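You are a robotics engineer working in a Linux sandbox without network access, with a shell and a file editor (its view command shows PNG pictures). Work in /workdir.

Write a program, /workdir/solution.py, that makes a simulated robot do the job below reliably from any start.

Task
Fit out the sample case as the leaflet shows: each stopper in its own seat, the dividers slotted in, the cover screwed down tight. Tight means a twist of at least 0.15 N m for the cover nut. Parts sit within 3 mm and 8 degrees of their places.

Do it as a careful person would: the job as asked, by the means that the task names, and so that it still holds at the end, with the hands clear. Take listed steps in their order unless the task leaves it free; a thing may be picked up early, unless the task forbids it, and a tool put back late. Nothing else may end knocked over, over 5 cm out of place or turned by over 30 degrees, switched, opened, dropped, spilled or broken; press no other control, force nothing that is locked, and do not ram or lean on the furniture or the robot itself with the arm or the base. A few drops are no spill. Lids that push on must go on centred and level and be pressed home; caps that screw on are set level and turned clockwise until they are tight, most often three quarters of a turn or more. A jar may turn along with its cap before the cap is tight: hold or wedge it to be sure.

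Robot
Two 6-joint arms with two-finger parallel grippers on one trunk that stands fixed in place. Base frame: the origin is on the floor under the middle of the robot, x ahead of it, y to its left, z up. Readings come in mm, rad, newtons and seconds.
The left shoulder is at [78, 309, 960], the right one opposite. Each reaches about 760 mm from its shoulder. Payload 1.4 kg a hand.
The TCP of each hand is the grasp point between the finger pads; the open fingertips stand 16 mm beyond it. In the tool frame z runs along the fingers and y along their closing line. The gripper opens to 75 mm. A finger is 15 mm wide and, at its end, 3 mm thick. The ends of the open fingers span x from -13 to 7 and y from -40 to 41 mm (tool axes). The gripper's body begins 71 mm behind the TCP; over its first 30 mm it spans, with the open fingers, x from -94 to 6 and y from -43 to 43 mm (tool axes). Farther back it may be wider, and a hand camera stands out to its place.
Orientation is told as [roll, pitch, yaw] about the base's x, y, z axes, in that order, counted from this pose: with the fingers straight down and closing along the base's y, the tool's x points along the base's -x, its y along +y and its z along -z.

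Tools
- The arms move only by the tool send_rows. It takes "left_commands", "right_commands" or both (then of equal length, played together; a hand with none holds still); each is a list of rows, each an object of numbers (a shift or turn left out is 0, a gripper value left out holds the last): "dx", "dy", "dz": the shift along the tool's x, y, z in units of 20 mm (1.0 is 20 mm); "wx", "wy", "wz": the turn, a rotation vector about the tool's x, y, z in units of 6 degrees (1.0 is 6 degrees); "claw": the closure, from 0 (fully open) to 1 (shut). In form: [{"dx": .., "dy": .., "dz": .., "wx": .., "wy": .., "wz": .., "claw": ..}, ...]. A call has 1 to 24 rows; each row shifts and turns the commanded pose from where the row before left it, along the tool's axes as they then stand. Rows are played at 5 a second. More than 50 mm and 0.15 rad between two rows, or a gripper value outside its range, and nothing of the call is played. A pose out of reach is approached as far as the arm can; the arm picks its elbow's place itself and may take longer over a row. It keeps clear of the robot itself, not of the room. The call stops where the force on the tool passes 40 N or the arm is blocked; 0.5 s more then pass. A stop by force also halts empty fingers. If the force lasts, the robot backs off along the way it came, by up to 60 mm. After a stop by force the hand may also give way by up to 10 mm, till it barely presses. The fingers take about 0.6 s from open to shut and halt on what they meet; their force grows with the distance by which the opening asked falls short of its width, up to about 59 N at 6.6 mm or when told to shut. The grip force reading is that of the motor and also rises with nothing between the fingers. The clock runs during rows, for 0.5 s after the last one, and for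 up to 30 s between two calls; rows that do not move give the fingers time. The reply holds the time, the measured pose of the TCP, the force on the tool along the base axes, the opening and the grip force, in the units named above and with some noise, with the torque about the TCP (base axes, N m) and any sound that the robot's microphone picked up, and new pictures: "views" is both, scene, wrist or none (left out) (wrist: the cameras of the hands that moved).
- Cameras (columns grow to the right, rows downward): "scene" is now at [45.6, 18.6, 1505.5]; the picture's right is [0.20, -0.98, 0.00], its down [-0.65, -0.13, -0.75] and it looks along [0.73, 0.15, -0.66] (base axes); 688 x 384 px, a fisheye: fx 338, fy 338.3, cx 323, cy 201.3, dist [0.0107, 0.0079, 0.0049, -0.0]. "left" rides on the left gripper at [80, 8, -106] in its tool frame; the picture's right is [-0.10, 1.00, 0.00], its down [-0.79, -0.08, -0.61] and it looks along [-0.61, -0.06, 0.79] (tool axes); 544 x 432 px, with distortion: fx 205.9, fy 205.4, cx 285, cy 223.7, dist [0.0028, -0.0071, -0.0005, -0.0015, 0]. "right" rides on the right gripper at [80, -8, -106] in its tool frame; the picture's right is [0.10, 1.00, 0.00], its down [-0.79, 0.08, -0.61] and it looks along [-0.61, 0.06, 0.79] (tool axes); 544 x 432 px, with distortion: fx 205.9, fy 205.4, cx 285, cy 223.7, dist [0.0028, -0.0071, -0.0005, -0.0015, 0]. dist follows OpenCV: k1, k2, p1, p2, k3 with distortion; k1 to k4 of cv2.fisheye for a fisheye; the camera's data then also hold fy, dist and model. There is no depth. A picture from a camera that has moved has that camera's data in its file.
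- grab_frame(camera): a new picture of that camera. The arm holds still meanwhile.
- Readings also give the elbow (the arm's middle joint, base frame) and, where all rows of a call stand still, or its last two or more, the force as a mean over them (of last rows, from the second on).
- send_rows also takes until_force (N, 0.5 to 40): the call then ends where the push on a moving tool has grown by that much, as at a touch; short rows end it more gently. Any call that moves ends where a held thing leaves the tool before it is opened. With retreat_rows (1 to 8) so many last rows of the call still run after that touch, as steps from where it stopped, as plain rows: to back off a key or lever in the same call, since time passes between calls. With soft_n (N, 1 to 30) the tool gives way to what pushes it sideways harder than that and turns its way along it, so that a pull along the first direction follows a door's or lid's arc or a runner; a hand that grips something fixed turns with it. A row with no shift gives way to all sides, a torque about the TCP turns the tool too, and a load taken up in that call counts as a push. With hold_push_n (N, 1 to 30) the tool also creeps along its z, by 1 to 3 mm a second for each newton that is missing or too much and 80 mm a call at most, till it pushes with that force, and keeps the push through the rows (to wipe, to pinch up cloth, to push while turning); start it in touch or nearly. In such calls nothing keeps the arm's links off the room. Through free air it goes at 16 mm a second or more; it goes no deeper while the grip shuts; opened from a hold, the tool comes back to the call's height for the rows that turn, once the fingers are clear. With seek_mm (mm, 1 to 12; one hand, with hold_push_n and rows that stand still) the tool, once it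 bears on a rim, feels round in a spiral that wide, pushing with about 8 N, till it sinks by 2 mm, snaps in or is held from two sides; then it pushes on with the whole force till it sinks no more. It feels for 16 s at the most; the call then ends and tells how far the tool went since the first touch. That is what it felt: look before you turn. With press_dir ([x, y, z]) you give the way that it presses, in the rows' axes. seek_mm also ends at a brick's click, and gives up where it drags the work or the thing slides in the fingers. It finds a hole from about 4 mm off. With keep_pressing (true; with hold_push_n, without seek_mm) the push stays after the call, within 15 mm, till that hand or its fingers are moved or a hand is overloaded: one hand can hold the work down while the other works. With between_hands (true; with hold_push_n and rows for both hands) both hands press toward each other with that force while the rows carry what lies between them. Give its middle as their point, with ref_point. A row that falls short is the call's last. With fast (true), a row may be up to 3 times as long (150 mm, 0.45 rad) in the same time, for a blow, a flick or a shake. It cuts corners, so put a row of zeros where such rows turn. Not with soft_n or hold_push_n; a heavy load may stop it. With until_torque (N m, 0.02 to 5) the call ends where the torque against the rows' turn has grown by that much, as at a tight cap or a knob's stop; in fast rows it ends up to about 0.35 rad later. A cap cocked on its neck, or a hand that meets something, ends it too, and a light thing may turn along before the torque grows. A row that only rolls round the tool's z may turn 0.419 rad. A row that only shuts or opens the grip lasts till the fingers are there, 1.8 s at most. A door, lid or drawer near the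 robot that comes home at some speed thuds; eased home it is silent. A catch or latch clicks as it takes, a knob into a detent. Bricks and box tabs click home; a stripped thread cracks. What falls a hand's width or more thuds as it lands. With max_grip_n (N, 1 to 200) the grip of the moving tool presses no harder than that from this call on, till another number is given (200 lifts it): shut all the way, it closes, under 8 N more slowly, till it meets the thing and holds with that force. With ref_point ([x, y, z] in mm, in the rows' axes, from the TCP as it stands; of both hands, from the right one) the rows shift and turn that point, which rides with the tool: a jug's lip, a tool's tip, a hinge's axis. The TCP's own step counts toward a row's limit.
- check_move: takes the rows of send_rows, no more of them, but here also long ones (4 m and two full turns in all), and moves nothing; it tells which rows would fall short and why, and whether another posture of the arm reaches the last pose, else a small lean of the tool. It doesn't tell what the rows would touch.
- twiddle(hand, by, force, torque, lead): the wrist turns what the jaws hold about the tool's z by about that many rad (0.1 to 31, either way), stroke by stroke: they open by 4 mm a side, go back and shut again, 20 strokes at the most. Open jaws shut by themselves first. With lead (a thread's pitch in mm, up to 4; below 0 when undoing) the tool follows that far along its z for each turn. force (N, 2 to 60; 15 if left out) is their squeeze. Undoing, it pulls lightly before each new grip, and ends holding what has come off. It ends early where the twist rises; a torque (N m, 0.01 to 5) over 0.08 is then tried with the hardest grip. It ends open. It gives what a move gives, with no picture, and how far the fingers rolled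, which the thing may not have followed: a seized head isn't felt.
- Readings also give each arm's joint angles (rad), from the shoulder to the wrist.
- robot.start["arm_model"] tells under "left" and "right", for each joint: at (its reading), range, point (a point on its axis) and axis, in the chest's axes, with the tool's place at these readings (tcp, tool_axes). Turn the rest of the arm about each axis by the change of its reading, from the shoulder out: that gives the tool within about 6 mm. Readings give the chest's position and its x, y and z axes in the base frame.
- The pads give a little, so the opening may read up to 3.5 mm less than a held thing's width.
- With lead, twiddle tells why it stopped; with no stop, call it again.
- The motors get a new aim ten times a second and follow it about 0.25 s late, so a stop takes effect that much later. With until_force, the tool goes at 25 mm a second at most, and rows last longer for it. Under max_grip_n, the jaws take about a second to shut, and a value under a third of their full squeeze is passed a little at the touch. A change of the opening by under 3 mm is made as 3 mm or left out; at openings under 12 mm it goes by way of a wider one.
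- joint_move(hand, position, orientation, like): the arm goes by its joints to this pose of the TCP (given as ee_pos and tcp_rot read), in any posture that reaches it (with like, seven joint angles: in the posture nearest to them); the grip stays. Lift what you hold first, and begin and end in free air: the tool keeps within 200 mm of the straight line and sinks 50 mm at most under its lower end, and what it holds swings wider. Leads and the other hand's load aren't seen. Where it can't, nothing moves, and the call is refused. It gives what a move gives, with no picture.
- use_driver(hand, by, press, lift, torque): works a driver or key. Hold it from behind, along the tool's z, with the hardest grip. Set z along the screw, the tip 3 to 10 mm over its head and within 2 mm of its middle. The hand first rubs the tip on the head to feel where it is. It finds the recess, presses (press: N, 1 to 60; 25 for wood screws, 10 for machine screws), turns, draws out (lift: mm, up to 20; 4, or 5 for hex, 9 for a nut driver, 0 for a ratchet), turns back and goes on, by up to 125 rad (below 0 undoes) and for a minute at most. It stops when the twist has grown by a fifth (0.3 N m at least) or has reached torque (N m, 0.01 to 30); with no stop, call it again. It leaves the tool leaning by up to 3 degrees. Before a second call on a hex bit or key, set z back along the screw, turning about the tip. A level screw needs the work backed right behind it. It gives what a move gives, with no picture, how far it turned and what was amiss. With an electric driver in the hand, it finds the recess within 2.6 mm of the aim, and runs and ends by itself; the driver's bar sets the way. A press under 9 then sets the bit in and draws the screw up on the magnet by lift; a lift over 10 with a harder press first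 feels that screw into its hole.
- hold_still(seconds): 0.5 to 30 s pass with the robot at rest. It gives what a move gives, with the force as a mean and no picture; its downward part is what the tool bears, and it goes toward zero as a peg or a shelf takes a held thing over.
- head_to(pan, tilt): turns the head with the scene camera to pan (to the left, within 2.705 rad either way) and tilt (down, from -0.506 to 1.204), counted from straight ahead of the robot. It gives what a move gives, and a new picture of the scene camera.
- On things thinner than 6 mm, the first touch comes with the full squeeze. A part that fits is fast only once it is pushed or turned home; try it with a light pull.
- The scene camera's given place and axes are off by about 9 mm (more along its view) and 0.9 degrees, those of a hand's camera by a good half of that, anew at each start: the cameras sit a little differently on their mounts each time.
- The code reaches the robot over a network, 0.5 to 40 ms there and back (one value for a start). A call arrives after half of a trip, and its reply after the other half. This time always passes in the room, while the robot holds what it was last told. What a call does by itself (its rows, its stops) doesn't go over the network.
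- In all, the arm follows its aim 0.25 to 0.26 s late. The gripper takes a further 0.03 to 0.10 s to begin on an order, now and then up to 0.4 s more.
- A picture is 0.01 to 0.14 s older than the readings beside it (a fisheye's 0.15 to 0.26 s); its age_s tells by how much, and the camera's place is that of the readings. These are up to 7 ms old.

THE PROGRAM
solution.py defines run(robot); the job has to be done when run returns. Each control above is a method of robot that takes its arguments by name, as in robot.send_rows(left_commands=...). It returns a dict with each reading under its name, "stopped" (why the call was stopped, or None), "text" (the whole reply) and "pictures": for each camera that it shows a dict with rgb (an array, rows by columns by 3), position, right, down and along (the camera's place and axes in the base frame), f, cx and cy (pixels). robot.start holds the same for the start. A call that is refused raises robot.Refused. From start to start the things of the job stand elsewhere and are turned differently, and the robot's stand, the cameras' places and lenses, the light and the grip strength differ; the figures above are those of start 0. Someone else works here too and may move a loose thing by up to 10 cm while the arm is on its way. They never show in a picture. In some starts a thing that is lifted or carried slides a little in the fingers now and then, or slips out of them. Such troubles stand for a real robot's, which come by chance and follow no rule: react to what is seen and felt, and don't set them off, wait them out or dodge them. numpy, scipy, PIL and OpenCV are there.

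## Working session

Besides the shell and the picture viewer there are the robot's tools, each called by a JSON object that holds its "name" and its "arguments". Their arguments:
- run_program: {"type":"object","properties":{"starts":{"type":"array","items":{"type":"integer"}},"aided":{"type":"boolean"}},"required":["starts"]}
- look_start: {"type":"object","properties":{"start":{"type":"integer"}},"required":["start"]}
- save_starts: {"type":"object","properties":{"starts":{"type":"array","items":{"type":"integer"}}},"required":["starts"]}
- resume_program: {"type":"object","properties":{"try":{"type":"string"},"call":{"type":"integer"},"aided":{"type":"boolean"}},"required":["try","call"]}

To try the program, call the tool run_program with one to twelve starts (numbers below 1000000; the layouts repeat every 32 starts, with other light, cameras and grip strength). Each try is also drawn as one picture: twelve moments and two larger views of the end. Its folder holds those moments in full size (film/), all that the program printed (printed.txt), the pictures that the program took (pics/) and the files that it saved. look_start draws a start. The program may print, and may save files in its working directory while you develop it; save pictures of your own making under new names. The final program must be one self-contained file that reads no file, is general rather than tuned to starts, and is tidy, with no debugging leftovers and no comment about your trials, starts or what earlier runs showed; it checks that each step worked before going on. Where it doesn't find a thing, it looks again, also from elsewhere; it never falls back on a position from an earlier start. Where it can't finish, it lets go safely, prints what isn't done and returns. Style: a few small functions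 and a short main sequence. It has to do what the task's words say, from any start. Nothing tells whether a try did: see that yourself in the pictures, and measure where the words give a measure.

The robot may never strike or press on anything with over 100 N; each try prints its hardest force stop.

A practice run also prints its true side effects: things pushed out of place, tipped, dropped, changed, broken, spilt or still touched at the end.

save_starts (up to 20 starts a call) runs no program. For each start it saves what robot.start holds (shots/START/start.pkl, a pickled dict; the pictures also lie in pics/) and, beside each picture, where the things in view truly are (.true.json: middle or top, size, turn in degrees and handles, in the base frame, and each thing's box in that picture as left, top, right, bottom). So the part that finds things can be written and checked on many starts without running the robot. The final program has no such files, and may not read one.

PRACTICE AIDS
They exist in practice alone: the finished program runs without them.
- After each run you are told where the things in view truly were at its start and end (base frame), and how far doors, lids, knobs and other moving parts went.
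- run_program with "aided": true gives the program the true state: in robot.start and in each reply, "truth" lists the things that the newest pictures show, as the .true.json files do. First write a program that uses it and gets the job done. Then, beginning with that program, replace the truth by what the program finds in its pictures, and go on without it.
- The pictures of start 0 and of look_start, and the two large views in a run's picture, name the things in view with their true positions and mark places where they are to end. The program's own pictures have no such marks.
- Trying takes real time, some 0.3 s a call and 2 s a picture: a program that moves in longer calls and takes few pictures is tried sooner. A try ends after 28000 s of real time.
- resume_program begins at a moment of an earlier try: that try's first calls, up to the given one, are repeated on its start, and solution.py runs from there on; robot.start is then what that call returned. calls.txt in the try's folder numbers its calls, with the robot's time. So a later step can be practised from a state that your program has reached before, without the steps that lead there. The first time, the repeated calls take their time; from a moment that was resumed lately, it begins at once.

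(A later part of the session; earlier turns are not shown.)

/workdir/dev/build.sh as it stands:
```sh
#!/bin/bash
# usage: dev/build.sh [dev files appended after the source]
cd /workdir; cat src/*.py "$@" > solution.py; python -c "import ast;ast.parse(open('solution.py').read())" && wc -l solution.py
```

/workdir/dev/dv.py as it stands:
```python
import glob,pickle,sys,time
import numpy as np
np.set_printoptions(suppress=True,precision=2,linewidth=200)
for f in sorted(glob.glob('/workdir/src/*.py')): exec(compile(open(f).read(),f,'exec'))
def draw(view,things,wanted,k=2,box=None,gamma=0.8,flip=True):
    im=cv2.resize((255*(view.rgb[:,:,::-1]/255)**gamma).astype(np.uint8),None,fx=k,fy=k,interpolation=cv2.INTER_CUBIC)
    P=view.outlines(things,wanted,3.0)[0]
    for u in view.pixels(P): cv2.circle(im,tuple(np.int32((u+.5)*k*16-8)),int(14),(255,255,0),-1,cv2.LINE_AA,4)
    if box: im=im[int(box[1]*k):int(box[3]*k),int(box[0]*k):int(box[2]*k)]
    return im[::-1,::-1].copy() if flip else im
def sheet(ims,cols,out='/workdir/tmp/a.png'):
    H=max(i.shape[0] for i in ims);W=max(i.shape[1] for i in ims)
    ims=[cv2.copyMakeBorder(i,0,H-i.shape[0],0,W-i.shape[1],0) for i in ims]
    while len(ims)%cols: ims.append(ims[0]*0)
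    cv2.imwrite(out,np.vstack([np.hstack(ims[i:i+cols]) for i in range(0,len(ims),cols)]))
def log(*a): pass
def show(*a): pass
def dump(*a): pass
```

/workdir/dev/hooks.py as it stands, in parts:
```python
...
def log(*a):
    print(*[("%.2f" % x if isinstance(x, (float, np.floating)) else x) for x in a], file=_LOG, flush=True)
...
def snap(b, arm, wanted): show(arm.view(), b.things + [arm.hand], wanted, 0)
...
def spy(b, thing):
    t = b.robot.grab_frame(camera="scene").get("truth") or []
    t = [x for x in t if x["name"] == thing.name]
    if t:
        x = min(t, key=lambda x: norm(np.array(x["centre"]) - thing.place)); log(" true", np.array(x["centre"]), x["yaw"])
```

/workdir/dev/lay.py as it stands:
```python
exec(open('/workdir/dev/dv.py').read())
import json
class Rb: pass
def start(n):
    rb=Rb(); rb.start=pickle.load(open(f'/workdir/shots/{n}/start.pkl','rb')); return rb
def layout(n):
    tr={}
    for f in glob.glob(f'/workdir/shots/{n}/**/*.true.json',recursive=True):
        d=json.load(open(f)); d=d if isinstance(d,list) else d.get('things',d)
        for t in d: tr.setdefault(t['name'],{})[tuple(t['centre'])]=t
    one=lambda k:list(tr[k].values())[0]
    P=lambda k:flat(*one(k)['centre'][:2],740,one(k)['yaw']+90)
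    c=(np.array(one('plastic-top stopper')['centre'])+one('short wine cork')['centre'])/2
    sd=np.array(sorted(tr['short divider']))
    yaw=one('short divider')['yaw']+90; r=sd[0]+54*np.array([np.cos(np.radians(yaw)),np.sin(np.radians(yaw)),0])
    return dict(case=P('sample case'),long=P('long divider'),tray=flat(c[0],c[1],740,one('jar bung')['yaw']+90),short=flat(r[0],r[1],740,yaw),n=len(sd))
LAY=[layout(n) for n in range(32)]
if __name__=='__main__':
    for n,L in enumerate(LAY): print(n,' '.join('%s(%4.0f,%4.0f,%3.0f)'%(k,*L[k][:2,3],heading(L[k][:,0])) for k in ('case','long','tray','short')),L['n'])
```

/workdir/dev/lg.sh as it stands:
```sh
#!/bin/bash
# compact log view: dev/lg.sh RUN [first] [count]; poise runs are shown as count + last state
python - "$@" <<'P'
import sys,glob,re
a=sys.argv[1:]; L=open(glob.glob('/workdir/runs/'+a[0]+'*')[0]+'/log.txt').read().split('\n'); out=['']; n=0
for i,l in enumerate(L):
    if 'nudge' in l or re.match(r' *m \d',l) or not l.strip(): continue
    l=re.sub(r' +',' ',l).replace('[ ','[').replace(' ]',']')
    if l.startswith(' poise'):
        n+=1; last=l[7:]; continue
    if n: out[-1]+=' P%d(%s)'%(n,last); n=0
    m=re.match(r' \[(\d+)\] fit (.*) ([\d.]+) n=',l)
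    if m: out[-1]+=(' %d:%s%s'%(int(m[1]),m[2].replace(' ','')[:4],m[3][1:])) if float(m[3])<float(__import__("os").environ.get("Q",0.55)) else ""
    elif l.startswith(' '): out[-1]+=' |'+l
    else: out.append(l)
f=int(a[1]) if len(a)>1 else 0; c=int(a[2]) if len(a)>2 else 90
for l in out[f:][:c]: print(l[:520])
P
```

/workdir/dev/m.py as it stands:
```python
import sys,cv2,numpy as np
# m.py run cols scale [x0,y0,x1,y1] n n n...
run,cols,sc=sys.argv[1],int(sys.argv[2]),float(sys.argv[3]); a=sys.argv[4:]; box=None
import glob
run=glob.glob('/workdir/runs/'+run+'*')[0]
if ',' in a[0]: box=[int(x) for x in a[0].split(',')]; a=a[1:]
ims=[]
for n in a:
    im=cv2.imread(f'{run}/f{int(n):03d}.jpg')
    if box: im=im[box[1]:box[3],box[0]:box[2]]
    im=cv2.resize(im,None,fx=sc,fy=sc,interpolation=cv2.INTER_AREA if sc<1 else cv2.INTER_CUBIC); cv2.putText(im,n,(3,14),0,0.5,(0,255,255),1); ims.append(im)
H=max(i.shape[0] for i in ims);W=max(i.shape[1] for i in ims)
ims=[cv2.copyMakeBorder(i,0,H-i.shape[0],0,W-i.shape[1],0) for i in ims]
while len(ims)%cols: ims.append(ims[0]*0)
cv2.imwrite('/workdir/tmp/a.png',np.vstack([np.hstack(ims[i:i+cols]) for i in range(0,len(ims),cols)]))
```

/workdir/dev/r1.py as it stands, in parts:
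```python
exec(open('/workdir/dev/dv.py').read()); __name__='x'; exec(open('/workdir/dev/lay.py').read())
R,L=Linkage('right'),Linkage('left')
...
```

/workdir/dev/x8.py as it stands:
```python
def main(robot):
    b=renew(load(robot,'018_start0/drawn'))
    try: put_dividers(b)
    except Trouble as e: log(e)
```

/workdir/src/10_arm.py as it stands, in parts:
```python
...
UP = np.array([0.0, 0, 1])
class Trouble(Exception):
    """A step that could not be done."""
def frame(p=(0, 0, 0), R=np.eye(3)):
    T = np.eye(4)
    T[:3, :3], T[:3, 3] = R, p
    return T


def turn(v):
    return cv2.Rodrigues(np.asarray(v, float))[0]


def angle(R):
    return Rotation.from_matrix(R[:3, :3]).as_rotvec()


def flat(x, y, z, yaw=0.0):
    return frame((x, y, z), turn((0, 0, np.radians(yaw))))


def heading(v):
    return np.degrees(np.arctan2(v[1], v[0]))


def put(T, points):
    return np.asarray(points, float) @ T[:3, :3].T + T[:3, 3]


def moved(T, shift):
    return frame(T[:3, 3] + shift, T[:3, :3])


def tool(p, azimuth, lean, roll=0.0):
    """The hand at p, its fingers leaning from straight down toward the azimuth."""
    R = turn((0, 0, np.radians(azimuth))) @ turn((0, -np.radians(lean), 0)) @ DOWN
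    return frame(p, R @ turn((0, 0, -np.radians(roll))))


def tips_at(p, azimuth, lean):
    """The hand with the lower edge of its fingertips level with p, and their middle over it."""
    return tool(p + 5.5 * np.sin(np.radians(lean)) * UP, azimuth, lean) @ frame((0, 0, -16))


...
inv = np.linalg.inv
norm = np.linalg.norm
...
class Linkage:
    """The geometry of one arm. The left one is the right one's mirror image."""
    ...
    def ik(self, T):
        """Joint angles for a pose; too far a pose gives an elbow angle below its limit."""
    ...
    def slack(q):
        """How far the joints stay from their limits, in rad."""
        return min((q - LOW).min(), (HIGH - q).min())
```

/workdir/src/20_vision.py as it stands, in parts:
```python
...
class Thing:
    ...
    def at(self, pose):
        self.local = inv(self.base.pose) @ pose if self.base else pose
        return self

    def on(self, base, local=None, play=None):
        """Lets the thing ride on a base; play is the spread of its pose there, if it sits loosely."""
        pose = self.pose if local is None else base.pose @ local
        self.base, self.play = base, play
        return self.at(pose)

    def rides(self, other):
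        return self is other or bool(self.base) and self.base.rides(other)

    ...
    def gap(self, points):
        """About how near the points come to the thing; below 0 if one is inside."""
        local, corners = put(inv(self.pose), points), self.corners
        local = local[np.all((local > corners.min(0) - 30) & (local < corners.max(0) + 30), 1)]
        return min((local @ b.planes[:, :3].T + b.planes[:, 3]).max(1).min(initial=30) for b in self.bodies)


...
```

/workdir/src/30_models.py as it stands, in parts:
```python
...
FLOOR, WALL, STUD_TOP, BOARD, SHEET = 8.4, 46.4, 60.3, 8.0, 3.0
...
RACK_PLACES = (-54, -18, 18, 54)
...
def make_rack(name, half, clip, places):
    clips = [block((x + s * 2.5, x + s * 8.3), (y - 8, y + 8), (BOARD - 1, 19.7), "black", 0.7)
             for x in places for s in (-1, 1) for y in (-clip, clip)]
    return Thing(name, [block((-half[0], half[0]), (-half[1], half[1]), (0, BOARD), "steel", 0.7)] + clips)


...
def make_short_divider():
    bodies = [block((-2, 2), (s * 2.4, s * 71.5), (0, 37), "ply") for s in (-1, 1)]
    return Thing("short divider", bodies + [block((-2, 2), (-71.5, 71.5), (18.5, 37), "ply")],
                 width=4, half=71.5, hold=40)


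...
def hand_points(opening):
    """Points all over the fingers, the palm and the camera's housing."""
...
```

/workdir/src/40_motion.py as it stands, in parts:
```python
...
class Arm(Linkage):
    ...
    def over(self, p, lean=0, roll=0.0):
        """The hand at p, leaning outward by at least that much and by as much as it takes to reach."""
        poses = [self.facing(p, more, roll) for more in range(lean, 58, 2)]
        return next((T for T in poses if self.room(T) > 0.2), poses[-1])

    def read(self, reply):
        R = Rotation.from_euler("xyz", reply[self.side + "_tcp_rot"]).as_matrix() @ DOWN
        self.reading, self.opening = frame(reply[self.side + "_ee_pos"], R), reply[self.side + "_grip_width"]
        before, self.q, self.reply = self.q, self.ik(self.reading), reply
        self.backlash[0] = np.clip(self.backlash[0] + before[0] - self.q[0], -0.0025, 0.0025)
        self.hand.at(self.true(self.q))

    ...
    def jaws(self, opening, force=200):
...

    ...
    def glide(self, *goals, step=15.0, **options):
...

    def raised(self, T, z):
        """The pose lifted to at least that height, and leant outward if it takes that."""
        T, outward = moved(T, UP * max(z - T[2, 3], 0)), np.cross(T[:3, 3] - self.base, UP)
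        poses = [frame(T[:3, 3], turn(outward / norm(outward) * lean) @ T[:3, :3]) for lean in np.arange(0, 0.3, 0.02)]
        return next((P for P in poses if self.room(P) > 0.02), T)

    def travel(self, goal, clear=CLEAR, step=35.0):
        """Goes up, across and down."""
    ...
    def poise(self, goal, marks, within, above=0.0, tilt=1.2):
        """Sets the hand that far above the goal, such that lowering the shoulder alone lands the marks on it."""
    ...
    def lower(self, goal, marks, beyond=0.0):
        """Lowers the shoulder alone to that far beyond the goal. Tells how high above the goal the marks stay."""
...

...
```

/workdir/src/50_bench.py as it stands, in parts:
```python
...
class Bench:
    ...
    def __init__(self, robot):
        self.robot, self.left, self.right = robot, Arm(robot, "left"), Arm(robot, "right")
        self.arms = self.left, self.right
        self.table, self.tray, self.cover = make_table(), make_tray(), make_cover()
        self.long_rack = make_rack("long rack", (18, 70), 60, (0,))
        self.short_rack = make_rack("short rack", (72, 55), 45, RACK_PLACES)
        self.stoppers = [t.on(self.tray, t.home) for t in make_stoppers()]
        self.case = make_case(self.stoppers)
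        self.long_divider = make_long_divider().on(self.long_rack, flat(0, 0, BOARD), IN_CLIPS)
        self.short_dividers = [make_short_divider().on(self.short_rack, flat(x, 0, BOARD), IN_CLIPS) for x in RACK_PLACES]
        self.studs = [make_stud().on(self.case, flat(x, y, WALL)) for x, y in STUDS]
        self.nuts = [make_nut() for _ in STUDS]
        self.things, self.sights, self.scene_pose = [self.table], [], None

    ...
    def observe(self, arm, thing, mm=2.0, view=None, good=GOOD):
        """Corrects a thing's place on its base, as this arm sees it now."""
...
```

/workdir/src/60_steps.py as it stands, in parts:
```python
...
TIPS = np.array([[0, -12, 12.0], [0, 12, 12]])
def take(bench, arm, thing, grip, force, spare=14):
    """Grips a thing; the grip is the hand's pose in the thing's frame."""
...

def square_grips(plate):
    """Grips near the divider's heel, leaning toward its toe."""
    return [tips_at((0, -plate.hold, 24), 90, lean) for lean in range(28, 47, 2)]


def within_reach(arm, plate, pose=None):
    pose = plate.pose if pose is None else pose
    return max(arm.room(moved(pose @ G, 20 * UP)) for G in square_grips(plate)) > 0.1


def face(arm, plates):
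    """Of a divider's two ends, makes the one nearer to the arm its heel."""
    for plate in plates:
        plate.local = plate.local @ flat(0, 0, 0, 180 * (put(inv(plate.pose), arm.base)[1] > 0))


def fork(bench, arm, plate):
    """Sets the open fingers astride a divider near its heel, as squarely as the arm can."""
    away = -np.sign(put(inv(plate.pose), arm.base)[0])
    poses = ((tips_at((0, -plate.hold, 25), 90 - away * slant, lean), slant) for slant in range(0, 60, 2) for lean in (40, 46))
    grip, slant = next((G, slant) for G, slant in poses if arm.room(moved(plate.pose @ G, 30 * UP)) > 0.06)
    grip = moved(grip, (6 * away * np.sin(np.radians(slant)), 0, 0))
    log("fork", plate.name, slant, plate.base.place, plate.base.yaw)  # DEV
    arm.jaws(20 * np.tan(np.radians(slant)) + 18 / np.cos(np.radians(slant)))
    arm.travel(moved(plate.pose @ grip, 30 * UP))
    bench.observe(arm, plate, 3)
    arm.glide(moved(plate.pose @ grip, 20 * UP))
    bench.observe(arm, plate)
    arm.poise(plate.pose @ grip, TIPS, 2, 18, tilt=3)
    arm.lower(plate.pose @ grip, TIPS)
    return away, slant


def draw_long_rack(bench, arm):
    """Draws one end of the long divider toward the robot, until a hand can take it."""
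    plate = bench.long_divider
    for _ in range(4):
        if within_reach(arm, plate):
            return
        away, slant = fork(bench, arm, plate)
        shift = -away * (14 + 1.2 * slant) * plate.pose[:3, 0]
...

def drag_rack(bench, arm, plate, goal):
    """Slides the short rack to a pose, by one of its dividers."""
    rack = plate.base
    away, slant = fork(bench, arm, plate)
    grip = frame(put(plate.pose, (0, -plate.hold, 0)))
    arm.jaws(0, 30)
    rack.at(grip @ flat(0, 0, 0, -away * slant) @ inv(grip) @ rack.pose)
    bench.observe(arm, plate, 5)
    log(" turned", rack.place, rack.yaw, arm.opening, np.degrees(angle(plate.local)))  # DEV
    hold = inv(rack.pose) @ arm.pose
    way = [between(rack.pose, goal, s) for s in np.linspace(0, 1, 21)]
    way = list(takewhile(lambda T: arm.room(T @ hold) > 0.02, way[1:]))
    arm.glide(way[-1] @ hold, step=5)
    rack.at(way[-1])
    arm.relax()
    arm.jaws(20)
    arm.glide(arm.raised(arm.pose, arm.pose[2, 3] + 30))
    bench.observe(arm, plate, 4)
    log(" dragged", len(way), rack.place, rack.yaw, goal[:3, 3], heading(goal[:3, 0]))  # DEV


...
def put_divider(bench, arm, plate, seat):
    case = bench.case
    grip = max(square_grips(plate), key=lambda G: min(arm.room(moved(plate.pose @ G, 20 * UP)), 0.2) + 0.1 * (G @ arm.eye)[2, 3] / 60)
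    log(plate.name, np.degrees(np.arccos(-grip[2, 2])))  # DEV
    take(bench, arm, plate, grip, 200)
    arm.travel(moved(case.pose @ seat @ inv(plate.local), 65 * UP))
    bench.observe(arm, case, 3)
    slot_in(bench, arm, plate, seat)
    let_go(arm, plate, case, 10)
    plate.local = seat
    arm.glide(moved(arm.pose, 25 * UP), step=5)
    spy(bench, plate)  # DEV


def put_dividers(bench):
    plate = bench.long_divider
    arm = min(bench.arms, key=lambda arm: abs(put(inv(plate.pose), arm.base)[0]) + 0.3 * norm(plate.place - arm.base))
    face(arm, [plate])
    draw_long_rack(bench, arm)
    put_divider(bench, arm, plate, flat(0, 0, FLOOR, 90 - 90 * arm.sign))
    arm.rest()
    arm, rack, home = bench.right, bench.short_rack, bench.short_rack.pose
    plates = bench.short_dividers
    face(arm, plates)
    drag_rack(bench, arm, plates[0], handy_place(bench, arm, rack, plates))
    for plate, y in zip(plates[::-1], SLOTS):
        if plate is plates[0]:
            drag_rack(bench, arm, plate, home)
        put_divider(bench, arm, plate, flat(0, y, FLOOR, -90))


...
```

View /workdir/start0/pics/000_scene.png

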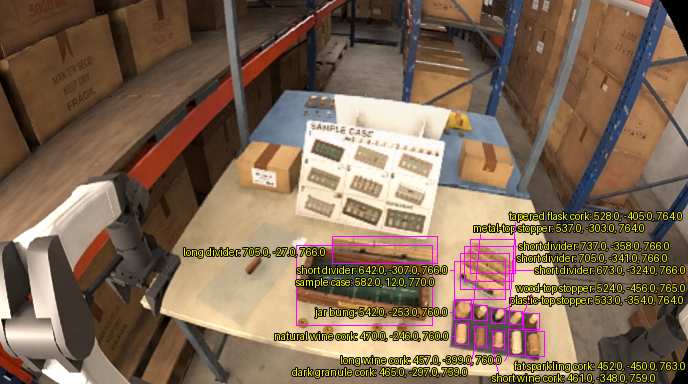

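```bash
cd /workdir && cat > dev/r2.py <<'E'
exec(open('/workdir/dev/dv.py').read()); __name__='x'; exec(open('/workdir/dev/lay.py').read())
R,L=Linkage('right'),Linkage('left')
room=lambda a,T:a.slack(a.ik(T))
rack=make_rack("short rack", (72, 55), 45, RACK_PLACES); sd=[make_short_divider().on(rack, flat(x, 0, BOARD)) for x in RACK_PLACES]
def hook(a,P,m=0.08):
    if put(inv(P),a.base)[1]>0: P=P@flat(0,0,0,180)
    away=-np.sign(put(inv(P),a.base)[0])
    for d in range(0,60,1):
        Q=P@frame((0,70,0))@flat(0,0,0,-away*d)@frame((0,-70,0))
        if max(room(a,moved(Q@tips_at((0,-112,24),90,l),20*UP)) for l in range(28,47,2))>0.1: break
    for s in range(10,86,2):
        for l in (40,45,50):
            T=P@tool((0,-151.5,29),90-away*s,l)@frame((0,away*37.5,0))
            if min(room(a,T),room(a,T@frame((0,-away*10,0))))>m:
                return s,l,d,int(min(t.gap(put(T@frame((0,-away*10,0)),hand_points(75))) for t in sd))
    return 99,0,d,0
for n,Y in enumerate(LAY):
    P=Y['long']@frame((0,0,8)); rack.at(Y['short'])
    print(n,P[:2,3].round(),round(heading(P[:,0])),'R',hook(R,P),'L',hook(L,P))
E
python dev/r2.py
```

```text
0 [705. -27.] 2 R (36, 50, 21, 10) L (28, 50, 19, 30)
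1 [739.   5.] 2 R (99, 0, 28, 0) L (58, 50, 25, 30)
2 [730. -31.] 11 R (99, 0, 33, 0) L (22, 50, 18, 30)
3 [746. -13.] 6 R (99, 0, 32, 0) L (58, 50, 24, 30)
4 [753. -19.] -9 R (40, 50, 22, 5) L (99, 0, 37, 0)
5 [740.  25.] -8 R (38, 50, 22, 25) L (99, 0, 32, 0)
6 [722. -48.] -5 R (28, 50, 19, -1) L (99, 0, 29, 0)
7 [723.  39.] -6 R (32, 50, 20, 30) L (66, 50, 27, 30)
8 [743.  31.] -9 R (38, 50, 22, 30) L (99, 0, 34, 0)
9 [728.  42.] -7 R (32, 50, 21, 30) L (99, 0, 29, 0)
10 [737.  11.] -1 R (99, 0, 26, 0) L (99, 0, 27, 0)
11 [740.  32.] 2 R (99, 0, 30, 0) L (52, 50, 25, 30)
12 [725.   5.] -2 R (42, 50, 22, 30) L (56, 50, 25, 30)
13 [738. -28.] -2 R (50, 50, 24, 8) L (99, 0, 29, 0)
14 [743.  12.] 4 R (99, 0, 31, 0) L (52, 50, 24, 30)
15 [731.  50.] -5 R (46, 50, 23, 30) L (99, 0, 28, 0)
16 [734. -48.] -6 R (34, 50, 20, 14) L (99, 0, 32, 0)
17 [732.  43.] -7 R (36, 50, 22, 30) L (99, 0, 30, 0)
18 [683.   7.] 0 R (22, 50, 16, 14) L (22, 50, 16, 30)
19 [755. -12.] -3 R (99, 0, 27, 0) L (99, 0, 33, 0)
20 [725.   0.] 0 R (48, 50, 24, 4) L (48, 50, 24, 30)
21 [732. -20.] -6 R (32, 50, 20, 0) L (99, 0, 30, 0)
22 [750. -28.] -10 R (34, 50, 21, 2) L (99, 0, 37, 0)
23 [726. -68.] 9 R (99, 0, 30, 0) L (30, 50, 20, 30)
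24 [725.  38.] -5 R (36, 50, 21, 30) L (64, 50, 27, 30)
25 [748.   0.] -4 R (99, 0, 26, 0) L (99, 0, 31, 0)
26 [748. -54.] -10 R (32, 50, 20, 13) L (99, 0, 38, 0)
27 [721. -41.] 10 R (99, 0, 30, 0) L (20, 50, 17, 30)
28 [749.  30.] 8 R (99, 0, 36, 0) L (40, 50, 22, 30)
29 [750. -16.] 5 R (99, 0, 32, 0) L (99, 0, 26, 0)
30 [709.  10.] 0 R (36, 50, 21, 6) L (34, 50, 21, 30)
31 [ 702. -105.] -7 R (18, 50, 14, 6) L (99, 0, 29, 0)
```

```bash
cd /workdir && cat > dev/r2.py <<'E'
exec(open('/workdir/dev/dv.py').read()); __name__='x'; exec(open('/workdir/dev/lay.py').read())
R,L=Linkage('right'),Linkage('left')
room=lambda a,T:a.slack(a.ik(T))
rack=make_rack("short rack", (72, 55), 45, RACK_PLACES); sd=[make_short_divider().on(rack, flat(x, 0, BOARD)) for x in RACK_PLACES]
H=hand_points(0)
def hook(a,P,m=0.1):
    if put(inv(P),a.base)[1]>0: P=P@flat(0,0,0,180)
    away=-np.sign(put(inv(P),a.base)[0])
    for d in range(0,60,1):
        Q=P@frame((0,70,0))@flat(0,0,0,-away*d)@frame((0,-70,0))
        if max(room(a,moved(Q@tips_at((0,-112,24),90,l),20*UP)) for l in range(28,47,2))>0.1: break
    for s in range(20,86,4):
        for l,r in product((45,50,55,60,65),(0,20,40,60,80)):
            T=P@flat(0,-151.5,26,90-away*s)@tool((0,-away*7,0),0,l,-away*r*SG)
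            if room(a,T)>m:
                pts=put(T,H)
                g=min(t.gap(pts) for t in sd)
                if g>8 and pts[:,2].min()>750: return s,l,r,d,int(g),int(pts[:,2].min()-740)
    return 99,d
for SG in (1,-1):
  print(SG, tool((0,0,0),0,60,-60*SG)[:3,0])
  for n,Y in enumerate(LAY):
    if SG<0 and n>5: break
    P=Y['long']@frame((0,0,8)); rack.at(Y['short'])
    print(n,P[:2,3].round(),round(heading(P[:,0])),'R',hook(R,P),'L',hook(L,P))
E
python dev/r2.py
```

```text
1 [-0.25  0.87 -0.43]
0 [705. -27.] 2 R (52, 50, 0, 21, 10, 17) L (40, 60, 60, 19, 30, 17)
1 [739.   5.] 2 R (64, 60, 60, 28, 10, 17) L (56, 60, 60, 25, 30, 17)
2 [730. -31.] 11 R (99, 33) L (32, 60, 60, 18, 30, 17)
3 [746. -13.] 6 R (84, 55, 80, 32, 9, 21) L (48, 60, 80, 24, 30, 16)
4 [753. -19.] -9 R (52, 55, 40, 22, 12, 10) L (99, 37)
5 [740.  25.] -8 R (48, 55, 40, 22, 13, 10) L (80, 60, 60, 32, 30, 17)
6 [722. -48.] -5 R (52, 50, 20, 19, 10, 15) L (64, 60, 80, 29, 30, 16)
7 [723.  39.] -6 R (40, 60, 60, 20, 23, 17) L (64, 60, 80, 27, 30, 16)
8 [743.  31.] -9 R (44, 60, 60, 22, 19, 17) L (84, 60, 60, 34, 30, 17)
9 [728.  42.] -7 R (40, 60, 60, 21, 30, 17) L (68, 60, 80, 29, 30, 16)
10 [737.  11.] -1 R (64, 55, 40, 26, 12, 10) L (60, 60, 60, 27, 30, 17)
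11 [740.  32.] 2 R (68, 60, 60, 30, 28, 17) L (56, 60, 60, 25, 30, 17)
12 [725.   5.] -2 R (48, 60, 60, 22, 15, 17) L (56, 60, 80, 25, 30, 16)
13 [738. -28.] -2 R (72, 50, 20, 24, 9, 15) L (64, 60, 80, 29, 30, 16)
14 [743.  12.] 4 R (76, 60, 60, 31, 10, 17) L (52, 60, 60, 24, 30, 17)
15 [731.  50.] -5 R (48, 60, 60, 23, 17, 17) L (68, 60, 60, 28, 30, 17)
16 [734. -48.] -6 R (48, 55, 40, 20, 15, 10) L (72, 60, 80, 32, 30, 16)
17 [732.  43.] -7 R (44, 60, 60, 22, 21, 17) L (72, 60, 60, 30, 30, 17)
18 [683.   7.] 0 R (36, 50, 0, 16, 13, 17) L (36, 50, 0, 16, 30, 17)
19 [755. -12.] -3 R (60, 60, 60, 27, 17, 17) L (76, 60, 80, 33, 30, 16)
20 [725.   0.] 0 R (68, 50, 0, 24, 12, 17) L (52, 60, 60, 24, 30, 17)
21 [732. -20.] -6 R (99, 20) L (72, 60, 60, 30, 30, 17)
22 [750. -28.] -10 R (52, 55, 60, 21, 8, 20) L (99, 37)
23 [726. -68.] 9 R (99, 30) L (36, 60, 60, 20, 30, 17)
24 [725.  38.] -5 R (44, 60, 60, 21, 15, 17) L (64, 60, 60, 27, 30, 17)
25 [748.   0.] -4 R (99, 26) L (72, 60, 80, 31, 30, 16)
26 [748. -54.] -10 R (48, 50, 0, 20, 9, 17) L (99, 38)
27 [721. -41.] 10 R (99, 30) L (32, 60, 60, 17, 30, 17)
28 [749.  30.] 8 R (99, 36) L (48, 60, 60, 22, 30, 17)
29 [750. -16.] 5 R (99, 32) L (52, 60, 80, 26, 30, 16)
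30 [709.  10.] 0 R (60, 50, 40, 21, 11, 19) L (48, 60, 60, 21, 30, 17)
31 [ 702. -105.] -7 R (44, 45, 20, 14, 9, 18) L (64, 60, 80, 29, 30, 16)
-1 [-0.25 -0.87 -0.43]
0 [705. -27.] 2 R (32, 55, 40, 21, 8, 10) L (20, 55, 60, 19, 30, 20)
1 [739.   5.] 2 R (44, 55, 80, 28, 9, 21) L (32, 60, 60, 25, 30, 17)
2 [730. -31.] 11 R (64, 55, 80, 33, 11, 21) L (20, 50, 60, 18, 30, 19)
3 [746. -13.] 6 R (56, 55, 80, 32, 10, 21) L (24, 60, 60, 24, 30, 17)
4 [753. -19.] -9 R (36, 45, 80, 22, 20, 20) L (99, 37)
5 [740.  25.] -8 R (28, 50, 60, 22, 11, 19) L (52, 60, 80, 32, 30, 16)
```

```bash
cd /workdir && python - <<'E'
import re
s=open('src/60_steps.py').read()
a=s.index('def square_grips'); b=s.index('def drag_rack')
new='''def square_grips(plate):
    """Grips near the divider's heel, leaning toward its toe."""
    return [tips_at((0, -plate.hold, 24), 90, lean) for lean in range(28, 47, 2)]


def within_reach(arm, plate, pose=None):
    pose = plate.pose if pose is None else pose
    return max(arm.room(moved(pose @ G, 20 * UP)) for G in square_grips(plate)) > 0.1


def face(arm, plate):
    """Makes the divider's nearer end its heel. Tells which way along its x leads away from the arm."""
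    plate.local = plate.local @ flat(0, 0, 0, 180 * (put(inv(plate.pose), arm.base)[1] > 0))
    return -np.sign(put(inv(plate.pose), arm.base)[0])


def swung(pose, yaw):
    """The long rack, or its divider, turned about the rack's far end."""
    return pose @ flat(0, 70, 0, yaw) @ flat(0, -70, 0)


def hook_path(bench, arm, plate):
    """Poses in which shut fingers reach round the long divider's heel and draw it within reach; and how awkward that is."""
    away, others = face(arm, plate), [t for t in bench.things if not t.rides(plate.base)]
    swing = next((yaw for yaw in range(50) if within_reach(arm, plate, swung(plate.pose, -away * yaw))), 50)
    hook = lambda yaw, slant, lean, roll: swung(plate.pose, -away * yaw) @ flat(0, 0.2 * yaw - plate.half, 26, 90 - away * slant) \\
        @ tool((0, -6 * away, 0), 0, lean, -away * roll)
    fits = lambda T: arm.room(T) > 0.1 and min(t.gap(put(T, hand_points(0))) for t in others) > 7
    for first, tilt in product(range(20, 81, 4), ((50, 0), (50, 20), (55, 40), (60, 60), (60, 80))):
        if fits(hook(0, first, *tilt)):
            ways = ((hook(yaw, slant, *tilt) for slant in range(max(first - 3 * yaw, 12), 84, 4)) for yaw in range(0, swing + 4, 2))
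            path = [next(filter(fits, way), None) for way in ways]
            return list(takewhile(lambda T: T is not None, path)), first + 2 * swing
    return [], np.inf


def draw_long_rack(bench, arm):
    """Draws one end of the long divider toward the robot, until a hand can take it."""
    plate = bench.long_divider
    for _ in range(4):
        away = face(arm, plate)
        if within_reach(arm, plate):
            return
        path = hook_path(bench, arm, plate)[0]
        if not path:
            break
        clear = lambda T, back: moved(T, -10 * plate.pose[:3, 1] - back * T[:3, 2])
        arm.jaws(0, 10)
        arm.travel(clear(path[0], 45))
        bench.observe(arm, plate, 3)
        path = hook_path(bench, arm, plate)[0] or path
        log("hook", len(path), arm.side, path[0][:3, 3], path[0][:3, 2], plate.base.place, plate.base.yaw)  # DEV
        arm.glide(clear(path[0], 30), clear(path[0], 0), step=6)
        snap(bench, arm, [plate.base, plate]); log(" off", arm.pose[:3, 3] - clear(path[0], 0)[:3, 3])  # DEV
        arm.glide(*path, step=5)
        rack = inv(plate.pose) @ plate.base.pose
        plate.base.at(swung(plate.pose, -away * 2 * (len(path) - 1)) @ rack)
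        snap(bench, arm, [plate.base, plate])  # DEV
        arm.glide(moved(clear(arm.pose, 0), 6 * away * plate.pose[:3, 0]), clear(arm.pose, 45), step=6)
        arm.travel(arm.over(put(plate.pose, (0, -110, 75)), 30))
        bench.observe(arm, plate, 6)
        log(" drawn", plate.base.place, plate.base.yaw, plate.local[:3, 3], np.degrees(angle(plate.local)))  # DEV
        spy(bench, plate)  # DEV
    raise Trouble("the long divider stays out of reach")


def fork(bench, arm, plate):
    """Sets the open fingers astride a divider near its heel, as squarely as the arm can."""
    away = face(arm, plate)
    poses = ((tips_at((0, -plate.hold, 25), 90 - away * slant, lean), slant) for slant in range(0, 60, 2) for lean in (40, 46))
    grip, slant = next((G, slant) for G, slant in poses if arm.room(moved(plate.pose @ G, 30 * UP)) > 0.06)
    grip = moved(grip, (6 * away * np.sin(np.radians(slant)), 0, 0))
    log("fork", plate.name, slant, plate.base.place, plate.base.yaw)  # DEV
    arm.jaws(20 * np.tan(np.radians(slant)) + 18 / np.cos(np.radians(slant)))
    arm.travel(moved(plate.pose @ grip, 30 * UP))
    bench.observe(arm, plate, 3)
    arm.glide(moved(plate.pose @ grip, 20 * UP))
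    bench.observe(arm, plate)
    arm.poise(plate.pose @ grip, TIPS, 2, 18, tilt=3)
    arm.lower(plate.pose @ grip, TIPS)
    return away, slant


'''
s=s[:a]+new+s[b:]
s=s.replace('''    arm = min(bench.arms, key=lambda arm: abs(put(inv(plate.pose), arm.base)[0]) + 0.3 * norm(plate.place - arm.base))
    face(arm, [plate])
''','''    arm = min(bench.arms, key=lambda arm: hook_path(bench, arm, plate)[1])
''').replace('''    face(arm, plates)
''','''    for plate in plates:
        face(arm, plate)
''').replace('''    take(bench, arm, plate, grip, 200)
''','''    take(bench, arm, plate, grip, 200)
    arm.glide(moved(arm.pose, 20 * UP), step=4)
''')
open('src/60_steps.py','w').write(s)
s=open('src/40_motion.py').read()
s=s.replace('''        """The pose lifted to at least that height, and leant outward if it takes that."""
        T, outward = moved(T, UP * max(z - T[2, 3], 0)), np.cross(T[:3, 3] - self.base, UP)
        poses = [frame(T[:3, 3], turn(outward / norm(outward) * lean) @ T[:3, :3]) for lean in np.arange(0, 0.3, 0.02)]
''','''        """The pose lifted to at least that height, and leant outward and drawn in if it takes that."""
        T, outward = moved(T, UP * max(z - T[2, 3], 0)), flat(0, 0, 0, heading(T[:3, 3] - self.base))
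        poses = [frame(T[:3, 3] - 100 * lean * outward[:3, 0], turn(-lean * outward[:3, 1]) @ T[:3, :3])
                 for lean in np.arange(0, 0.4, 0.02)]
''')
open('src/40_motion.py','w').write(s)
E
dev/build.sh dev/hooks.py dev/x8.py
```

```text
1401 solution.py
```

{"name": "resume_program", "arguments": {"try": "018_start0", "call": 171, "aided": true}}

```text
start 0: the program ran to its end; ended at 594 s after 277 calls; force stops 0; side effects: show cross is still touched; picture: runs/029_start0/film.png
truly, at the start (base frame, mm): sample case middle [582.0, 12.0, 770.0], turned -90.0 degrees; long wine cork middle [457.0, -399.0, 760.0], turned -95.0 degrees; natural wine cork middle [470.0, -246.0, 760.0], turned -95.0 degrees; fat sparkling cork middle [452.0, -450.0, 763.0], turned -95.0 degrees; dark granule cork middle [465.0, -297.0, 759.0], turned -95.0 degrees; short wine cork middle [461.0, -348.0, 759.0], turned -95.0 degrees; plastic-top stopper middle [533.0, -354.0, 764.0], turned -95.0 degrees; wood-top stopper middle [524.0, -456.0, 765.0], turned -95.0 degrees; jar bung middle [542.0, -253.0, 760.0], turned -95.0 degrees; metal-top stopper middle [537.0, -303.0, 764.0], turned -95.0 degrees; tapered flask cork middle [528.0, -405.0, 764.0], turned -95.0 degrees; long divider middle [705.0, -27.0, 766.0], turned -88.0 degrees; short divider middle [642.0, -307.0, 766.0], turned -118.0 degrees; short divider middle [673.0, -324.0, 766.0], turned -118.0 degrees; short divider middle [705.0, -341.0, 766.0], turned -118.0 degrees; short divider middle [737.0, -358.0, 766.0], turned -118.0 degrees
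truly, at the end (base frame, mm): sample case middle [452.0, -2.0, 770.0], turned -91.0 degrees; long wine cork middle [457.0, -399.0, 760.0], turned -95.0 degrees; natural wine cork middle [470.0, -246.0, 760.0], turned -95.0 degrees; fat sparkling cork middle [452.0, -450.0, 763.0], turned -95.0 degrees; dark granule cork middle [465.0, -297.0, 759.0], turned -95.0 degrees; short wine cork middle [461.0, -348.0, 759.0], turned -95.0 degrees; plastic-top stopper middle [533.0, -354.0, 764.0], turned -95.0 degrees; wood-top stopper middle [524.0, -456.0, 765.0], turned -95.0 degrees; jar bung middle [542.0, -253.0, 760.0], turned -95.0 degrees; metal-top stopper middle [537.0, -303.0, 764.0], turned -95.0 degrees; tapered flask cork middle [528.0, -405.0, 764.0], turned -95.0 degrees; long divider middle [452.0, -3.0, 766.0], turned -91.0 degrees; short divider middle [648.0, -288.0, 766.0], turned -145.0 degrees; short divider middle [449.0, -32.0, 799.0], turned 177.0 degrees; short divider middle [452.0, 28.0, 767.0], turned 179.0 degrees; short divider middle [453.0, 88.0, 767.0], turned 179.0 degrees
```

```bash
cd /workdir && dev/lg.sh 029
```

```text
hook 10 left [700.85 140.77 774.02] [0.58 -0.64 -0.5] [702.5 -14.45 740.] 2.26 2:long.00 | off [2.51 0.65 5.57] 3:long.00 4:long.34 5:long.34 6:long.50 7:long.50 8:long.21 9:long.50 10:long.16 11:long.50 | drawn [704.63 -28.56 739.89] 11.57 [-0. -0.19 8.] [-0.44 0. 180.] | true [704. -43. 766.] -79.00
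hook 8 left [674.27 121.63 773.98] [0.41 -0.65 -0.64] [699.61 -29.6 739.89] 11.46 13:long.00 | off [2.32 1.88 4.01] 14:long.00 15:long.32 16:long.37 17:long.50 18:long.49 19:long.40 20:long.43 21:long.18 22:long.21 | drawn [702.14 -44.35 739.61] 27.98 [-0.01 -0.3 8.] [-1.47 0. 179.99] | true [701. -57. 766.] -63.00
long divider 46.00 23:long.45 24:long.47 P13(0.79 1.84 h -0.3) | gripped 3.10 [1.01 0.29 0.68] P5(0.67 0.43 h 5.0) | toe [-5.93 1.97] [-55.59 0.35 116.] | true [441. 1. 804.] -93.00 | heel [-6.41 -1.4] | heel [-4.45 -1.15] | heel [-13.46 -11.05] | down [-1.26 -1.41] | true [442. -3. 766.] -92.00
fork short divider 0 [689.62 -319.04 740.] -26.86 33:shor.47 34:shor.51 35:shor.53 36:shor.53 P2(0.60 0.65 h 12.5) 37:shor.51 38:shor.40 | turned [693.79 -321.03 740.] -27.08 3.30 [0. -1.08 0.] 39:shor.29 40:shor.49 | dragged 20 [684.42 -321.59 740.] -53.54 [679.62 -319.04 740.] -54.86
short divider 46.00 41:shor.33 42:shor.47 43:shor.48 P11(0.51 0.95 h 0.1) 45:shor.52 46:shor.54 | gripped 3.10 [-1.8 -0.78 -1.14] 48:shor.48 49:shor.50 P2(0.52 0.92 h 7.2) 52:shor.54 | toe [-4.78 4.66] [-6.62 0.09 64.99] | true [445. 88. 805.] 178.00 | heel [-9.94 -7.55] | down [-0.95 -0.56] | true [447. 87. 766.] 177.00
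short divider 38.00 56:shor.47 57:shor.52 58:shor.54 P10(0.46 1.40 h -0.6) 59:shor.51 60:shor.53 | gripped 3.10 [0.21 1.15 1.75] 62:shor.04 P8(0.54 0.89 h 4.3) 65:shor.39 P5(0.24 0.60 h 7.1) P2(0.61 1.24 h 7.5) 71:shor.47 | toe [-5.89 0.21] [-15.49 0.42 60.63] | true [443. 27. 802.] 178.00 | heel [-12.91 -10.04] | down [-0.68 -0.07] | true [445. 27. 766.] 177.00
short divider 30.00 76:shor.45 P4(0.90 0.93 h 1.1) | gripped 3.10 [0.15 -0.6 -0.62] 81:shor.50 P3(0.22 0.80 h 7.4) 84:shor.54 85:shor.54 | toe [-6.68 4.07] [-20.1 0.06 59.71] | true [438. -33. 801.] 178.00 | heel [-4.54 -2.] | heel [-3.82 -2.24] | heel [-5.84 -2.59] | heel [-1.66 -2.36] | heel [-4.86 -2.64] P4(0.63 0.17 h 3.5) P3(0.60 0.66 h 4.7) | toe [-3.51 7.26] [-20.03 0.07 59.62] | true [438. -35. 804.] 178.00 95:shor.41 | heel [1.87 1.2] | heel [-1.58 -2.2] | heel [-3.73 -2.43] | heel [-1.06 -1.84] | heel [-3
the short divider doesn't go into its slots
```

View /workdir/runs/029_start0/film.png

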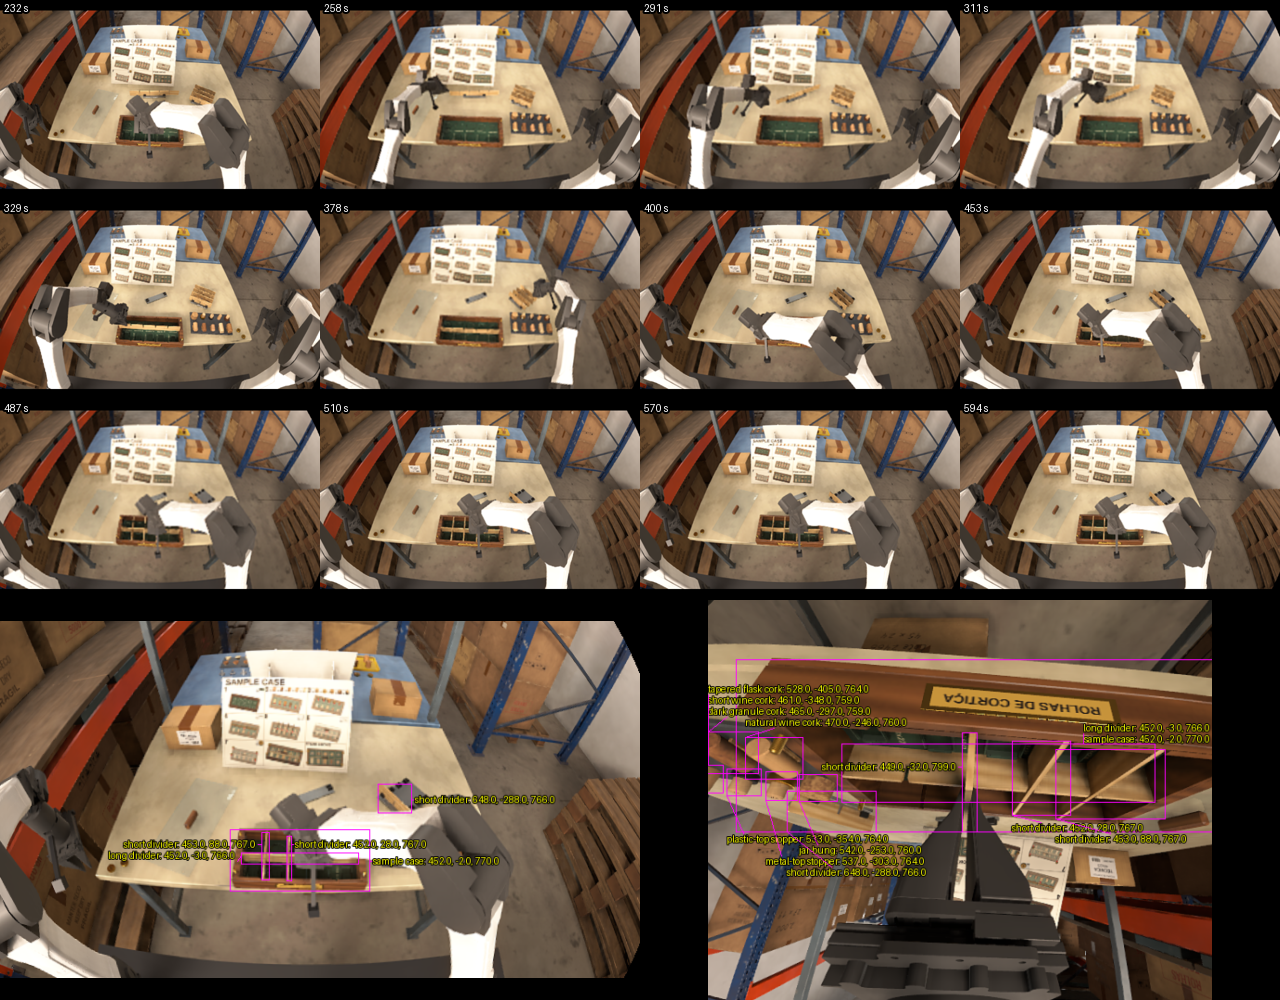

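```bash
cd /workdir && grep -v -E "nudge| m 0" runs/029_start0/log.txt | tail -75 | tr -s ' ' | cut -c1-60 | paste -sd'|' | cut -c1-3000; python dev/m.py 029 2 1.0 240,150,840,600 86 87 88 89
```

```text
 heel [-3.73 -2.43]| heel [-1.06 -1.84]| heel [-3.8 -2.54]| [097] fit short divi 0.58 n=25| [098] fit short divi 0.53 n=25| [099] fit case 0.74 n=541| poise 5.23 0.61 h 8.1| poise 1.50 0.29 h 5.7| poise 1.47 0.42 h 5.4| poise 1.52 0.44 h 5.0| poise 1.63 0.44 h 5.0| poise 1.68 0.45 h 5.0| poise 1.49 0.42 h 5.0| poise 1.60 0.45 h 5.1| poise 1.59 0.46 h 5.1| poise 1.47 0.44 h 5.0| poise 1.03 0.59 h 4.9| poise 1.71 0.49 h 5.1| poise 1.28 0.50 h 4.9| poise 1.59 0.46 h 5.1| poise 1.25 0.44 h 5.0| poise 0.98 0.53 h 5.0| [100] fit short divi 0.50 n=31| [101] fit short divi 0.56 n=31| [102] fit case 0.75 n=532| poise 1.56 0.66 h 5.5| poise 2.91 1.51 h 4.6| poise 1.70 1.17 h 5.7| poise 0.37 1.11 h 5.1| [103] fit short divi 0.67 n=31| [104] fit case 0.74 n=528| toe [-13.11 -0.35] [-19.95 0.2 59.54]| true [438. -33. 795.] 178.00| [105] fit short divi 0.47 n=28| [106] fit short divi 0.61 n=29| heel [-6.3 -2.05]| heel [-4.9 -2.18]| heel [-5.64 -2.39]| heel [-1.9 -2.44]| heel [-5.15 -2.94]| [107] fit short divi 0.62 n=22| [108] fit case 0.75 n=513| poise 4.27 0.64 h 10.0| poise 1.98 0.68 h 6.2| poise 2.01 0.84 h 6.1| poise 0.69 0.84 h 5.3| [109] fit short divi 0.55 n=23| [110] fit short divi 0.48 n=23| [111] fit case 0.73 n=516| toe [-2.31 7.75] [-20.01 0.12 59.38]| true [441. -36. 804.] 178.00| [112] fit short divi 0.58 n=24| [113] fit short divi 0.52 n=24| [114] fit short divi 0.59 n=31| [115] fit short divi 0.60 n=31| [116] fit case 0.76 n=549| poise 3.32 0.96 h 8.9| poise 2.33 0.96 h 7.5| poise 1.12 0.79 h 7.1| poise 0.98 0.77 h 7.1| poise 0.80 0.77 h 7.2| poise 0.61 0.82 h 6.7| [117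] fit short divi 0.46 n=26| [118] fit short divi 0.47 n=25| [119] fit case 0.76 n=545| toe [-2.74 8.22] [-19.95 0.25 59.25]| true [441. -30. 805.] 178.00| [120] fit short divi 0.53 n=30| [121] fit short divi 0.53 n=28| heel [4.3 0.27]| heel [ 4.14 -0.39]| heel [3.48 0.85]| heel [ 2.08 -2.14]| heel [-1.64 -2.35]|the short divider doesn't go into its slots
```

View /workdir/tmp/a.png

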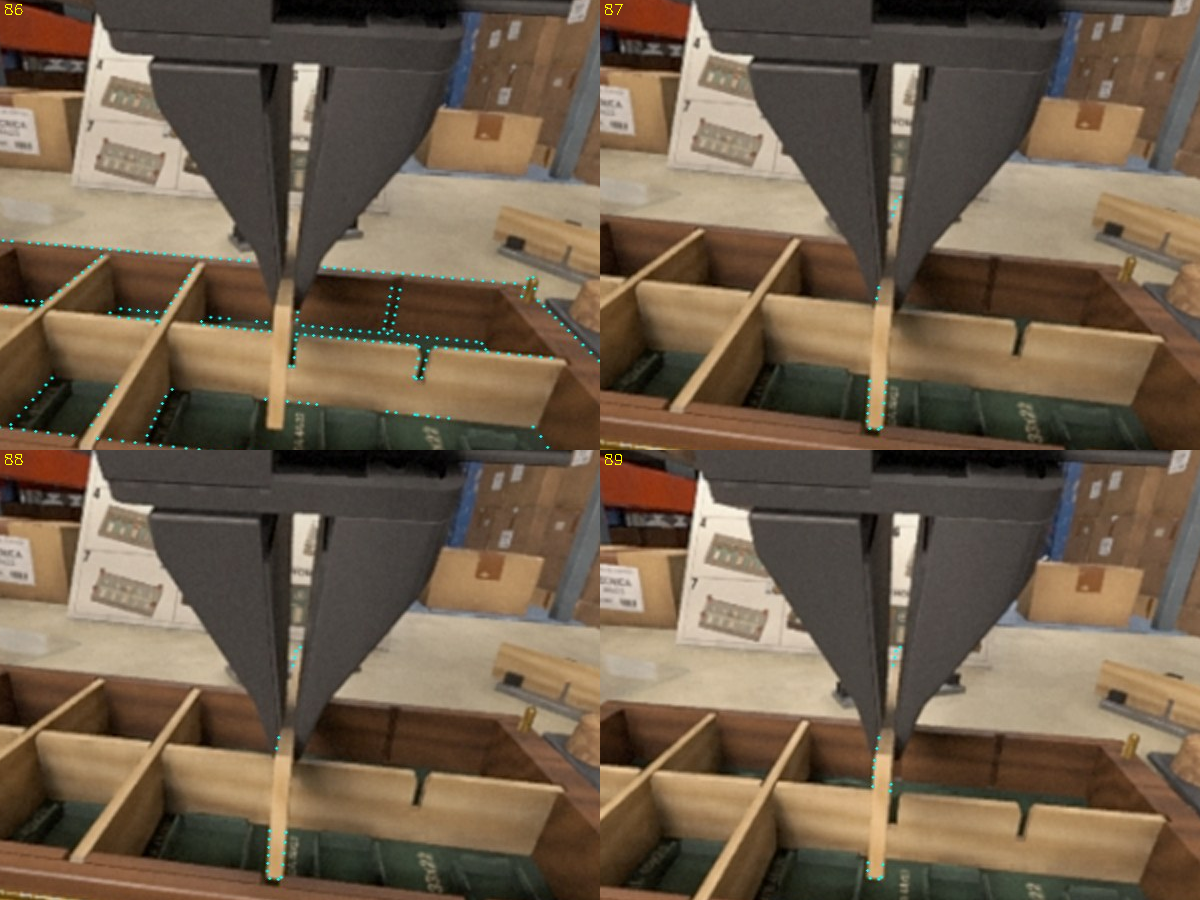

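```bash
cd /workdir && python dev/m.py 029 2 0.8 140,100,940,640 2 3 13 14
```

```text
(no output)
```

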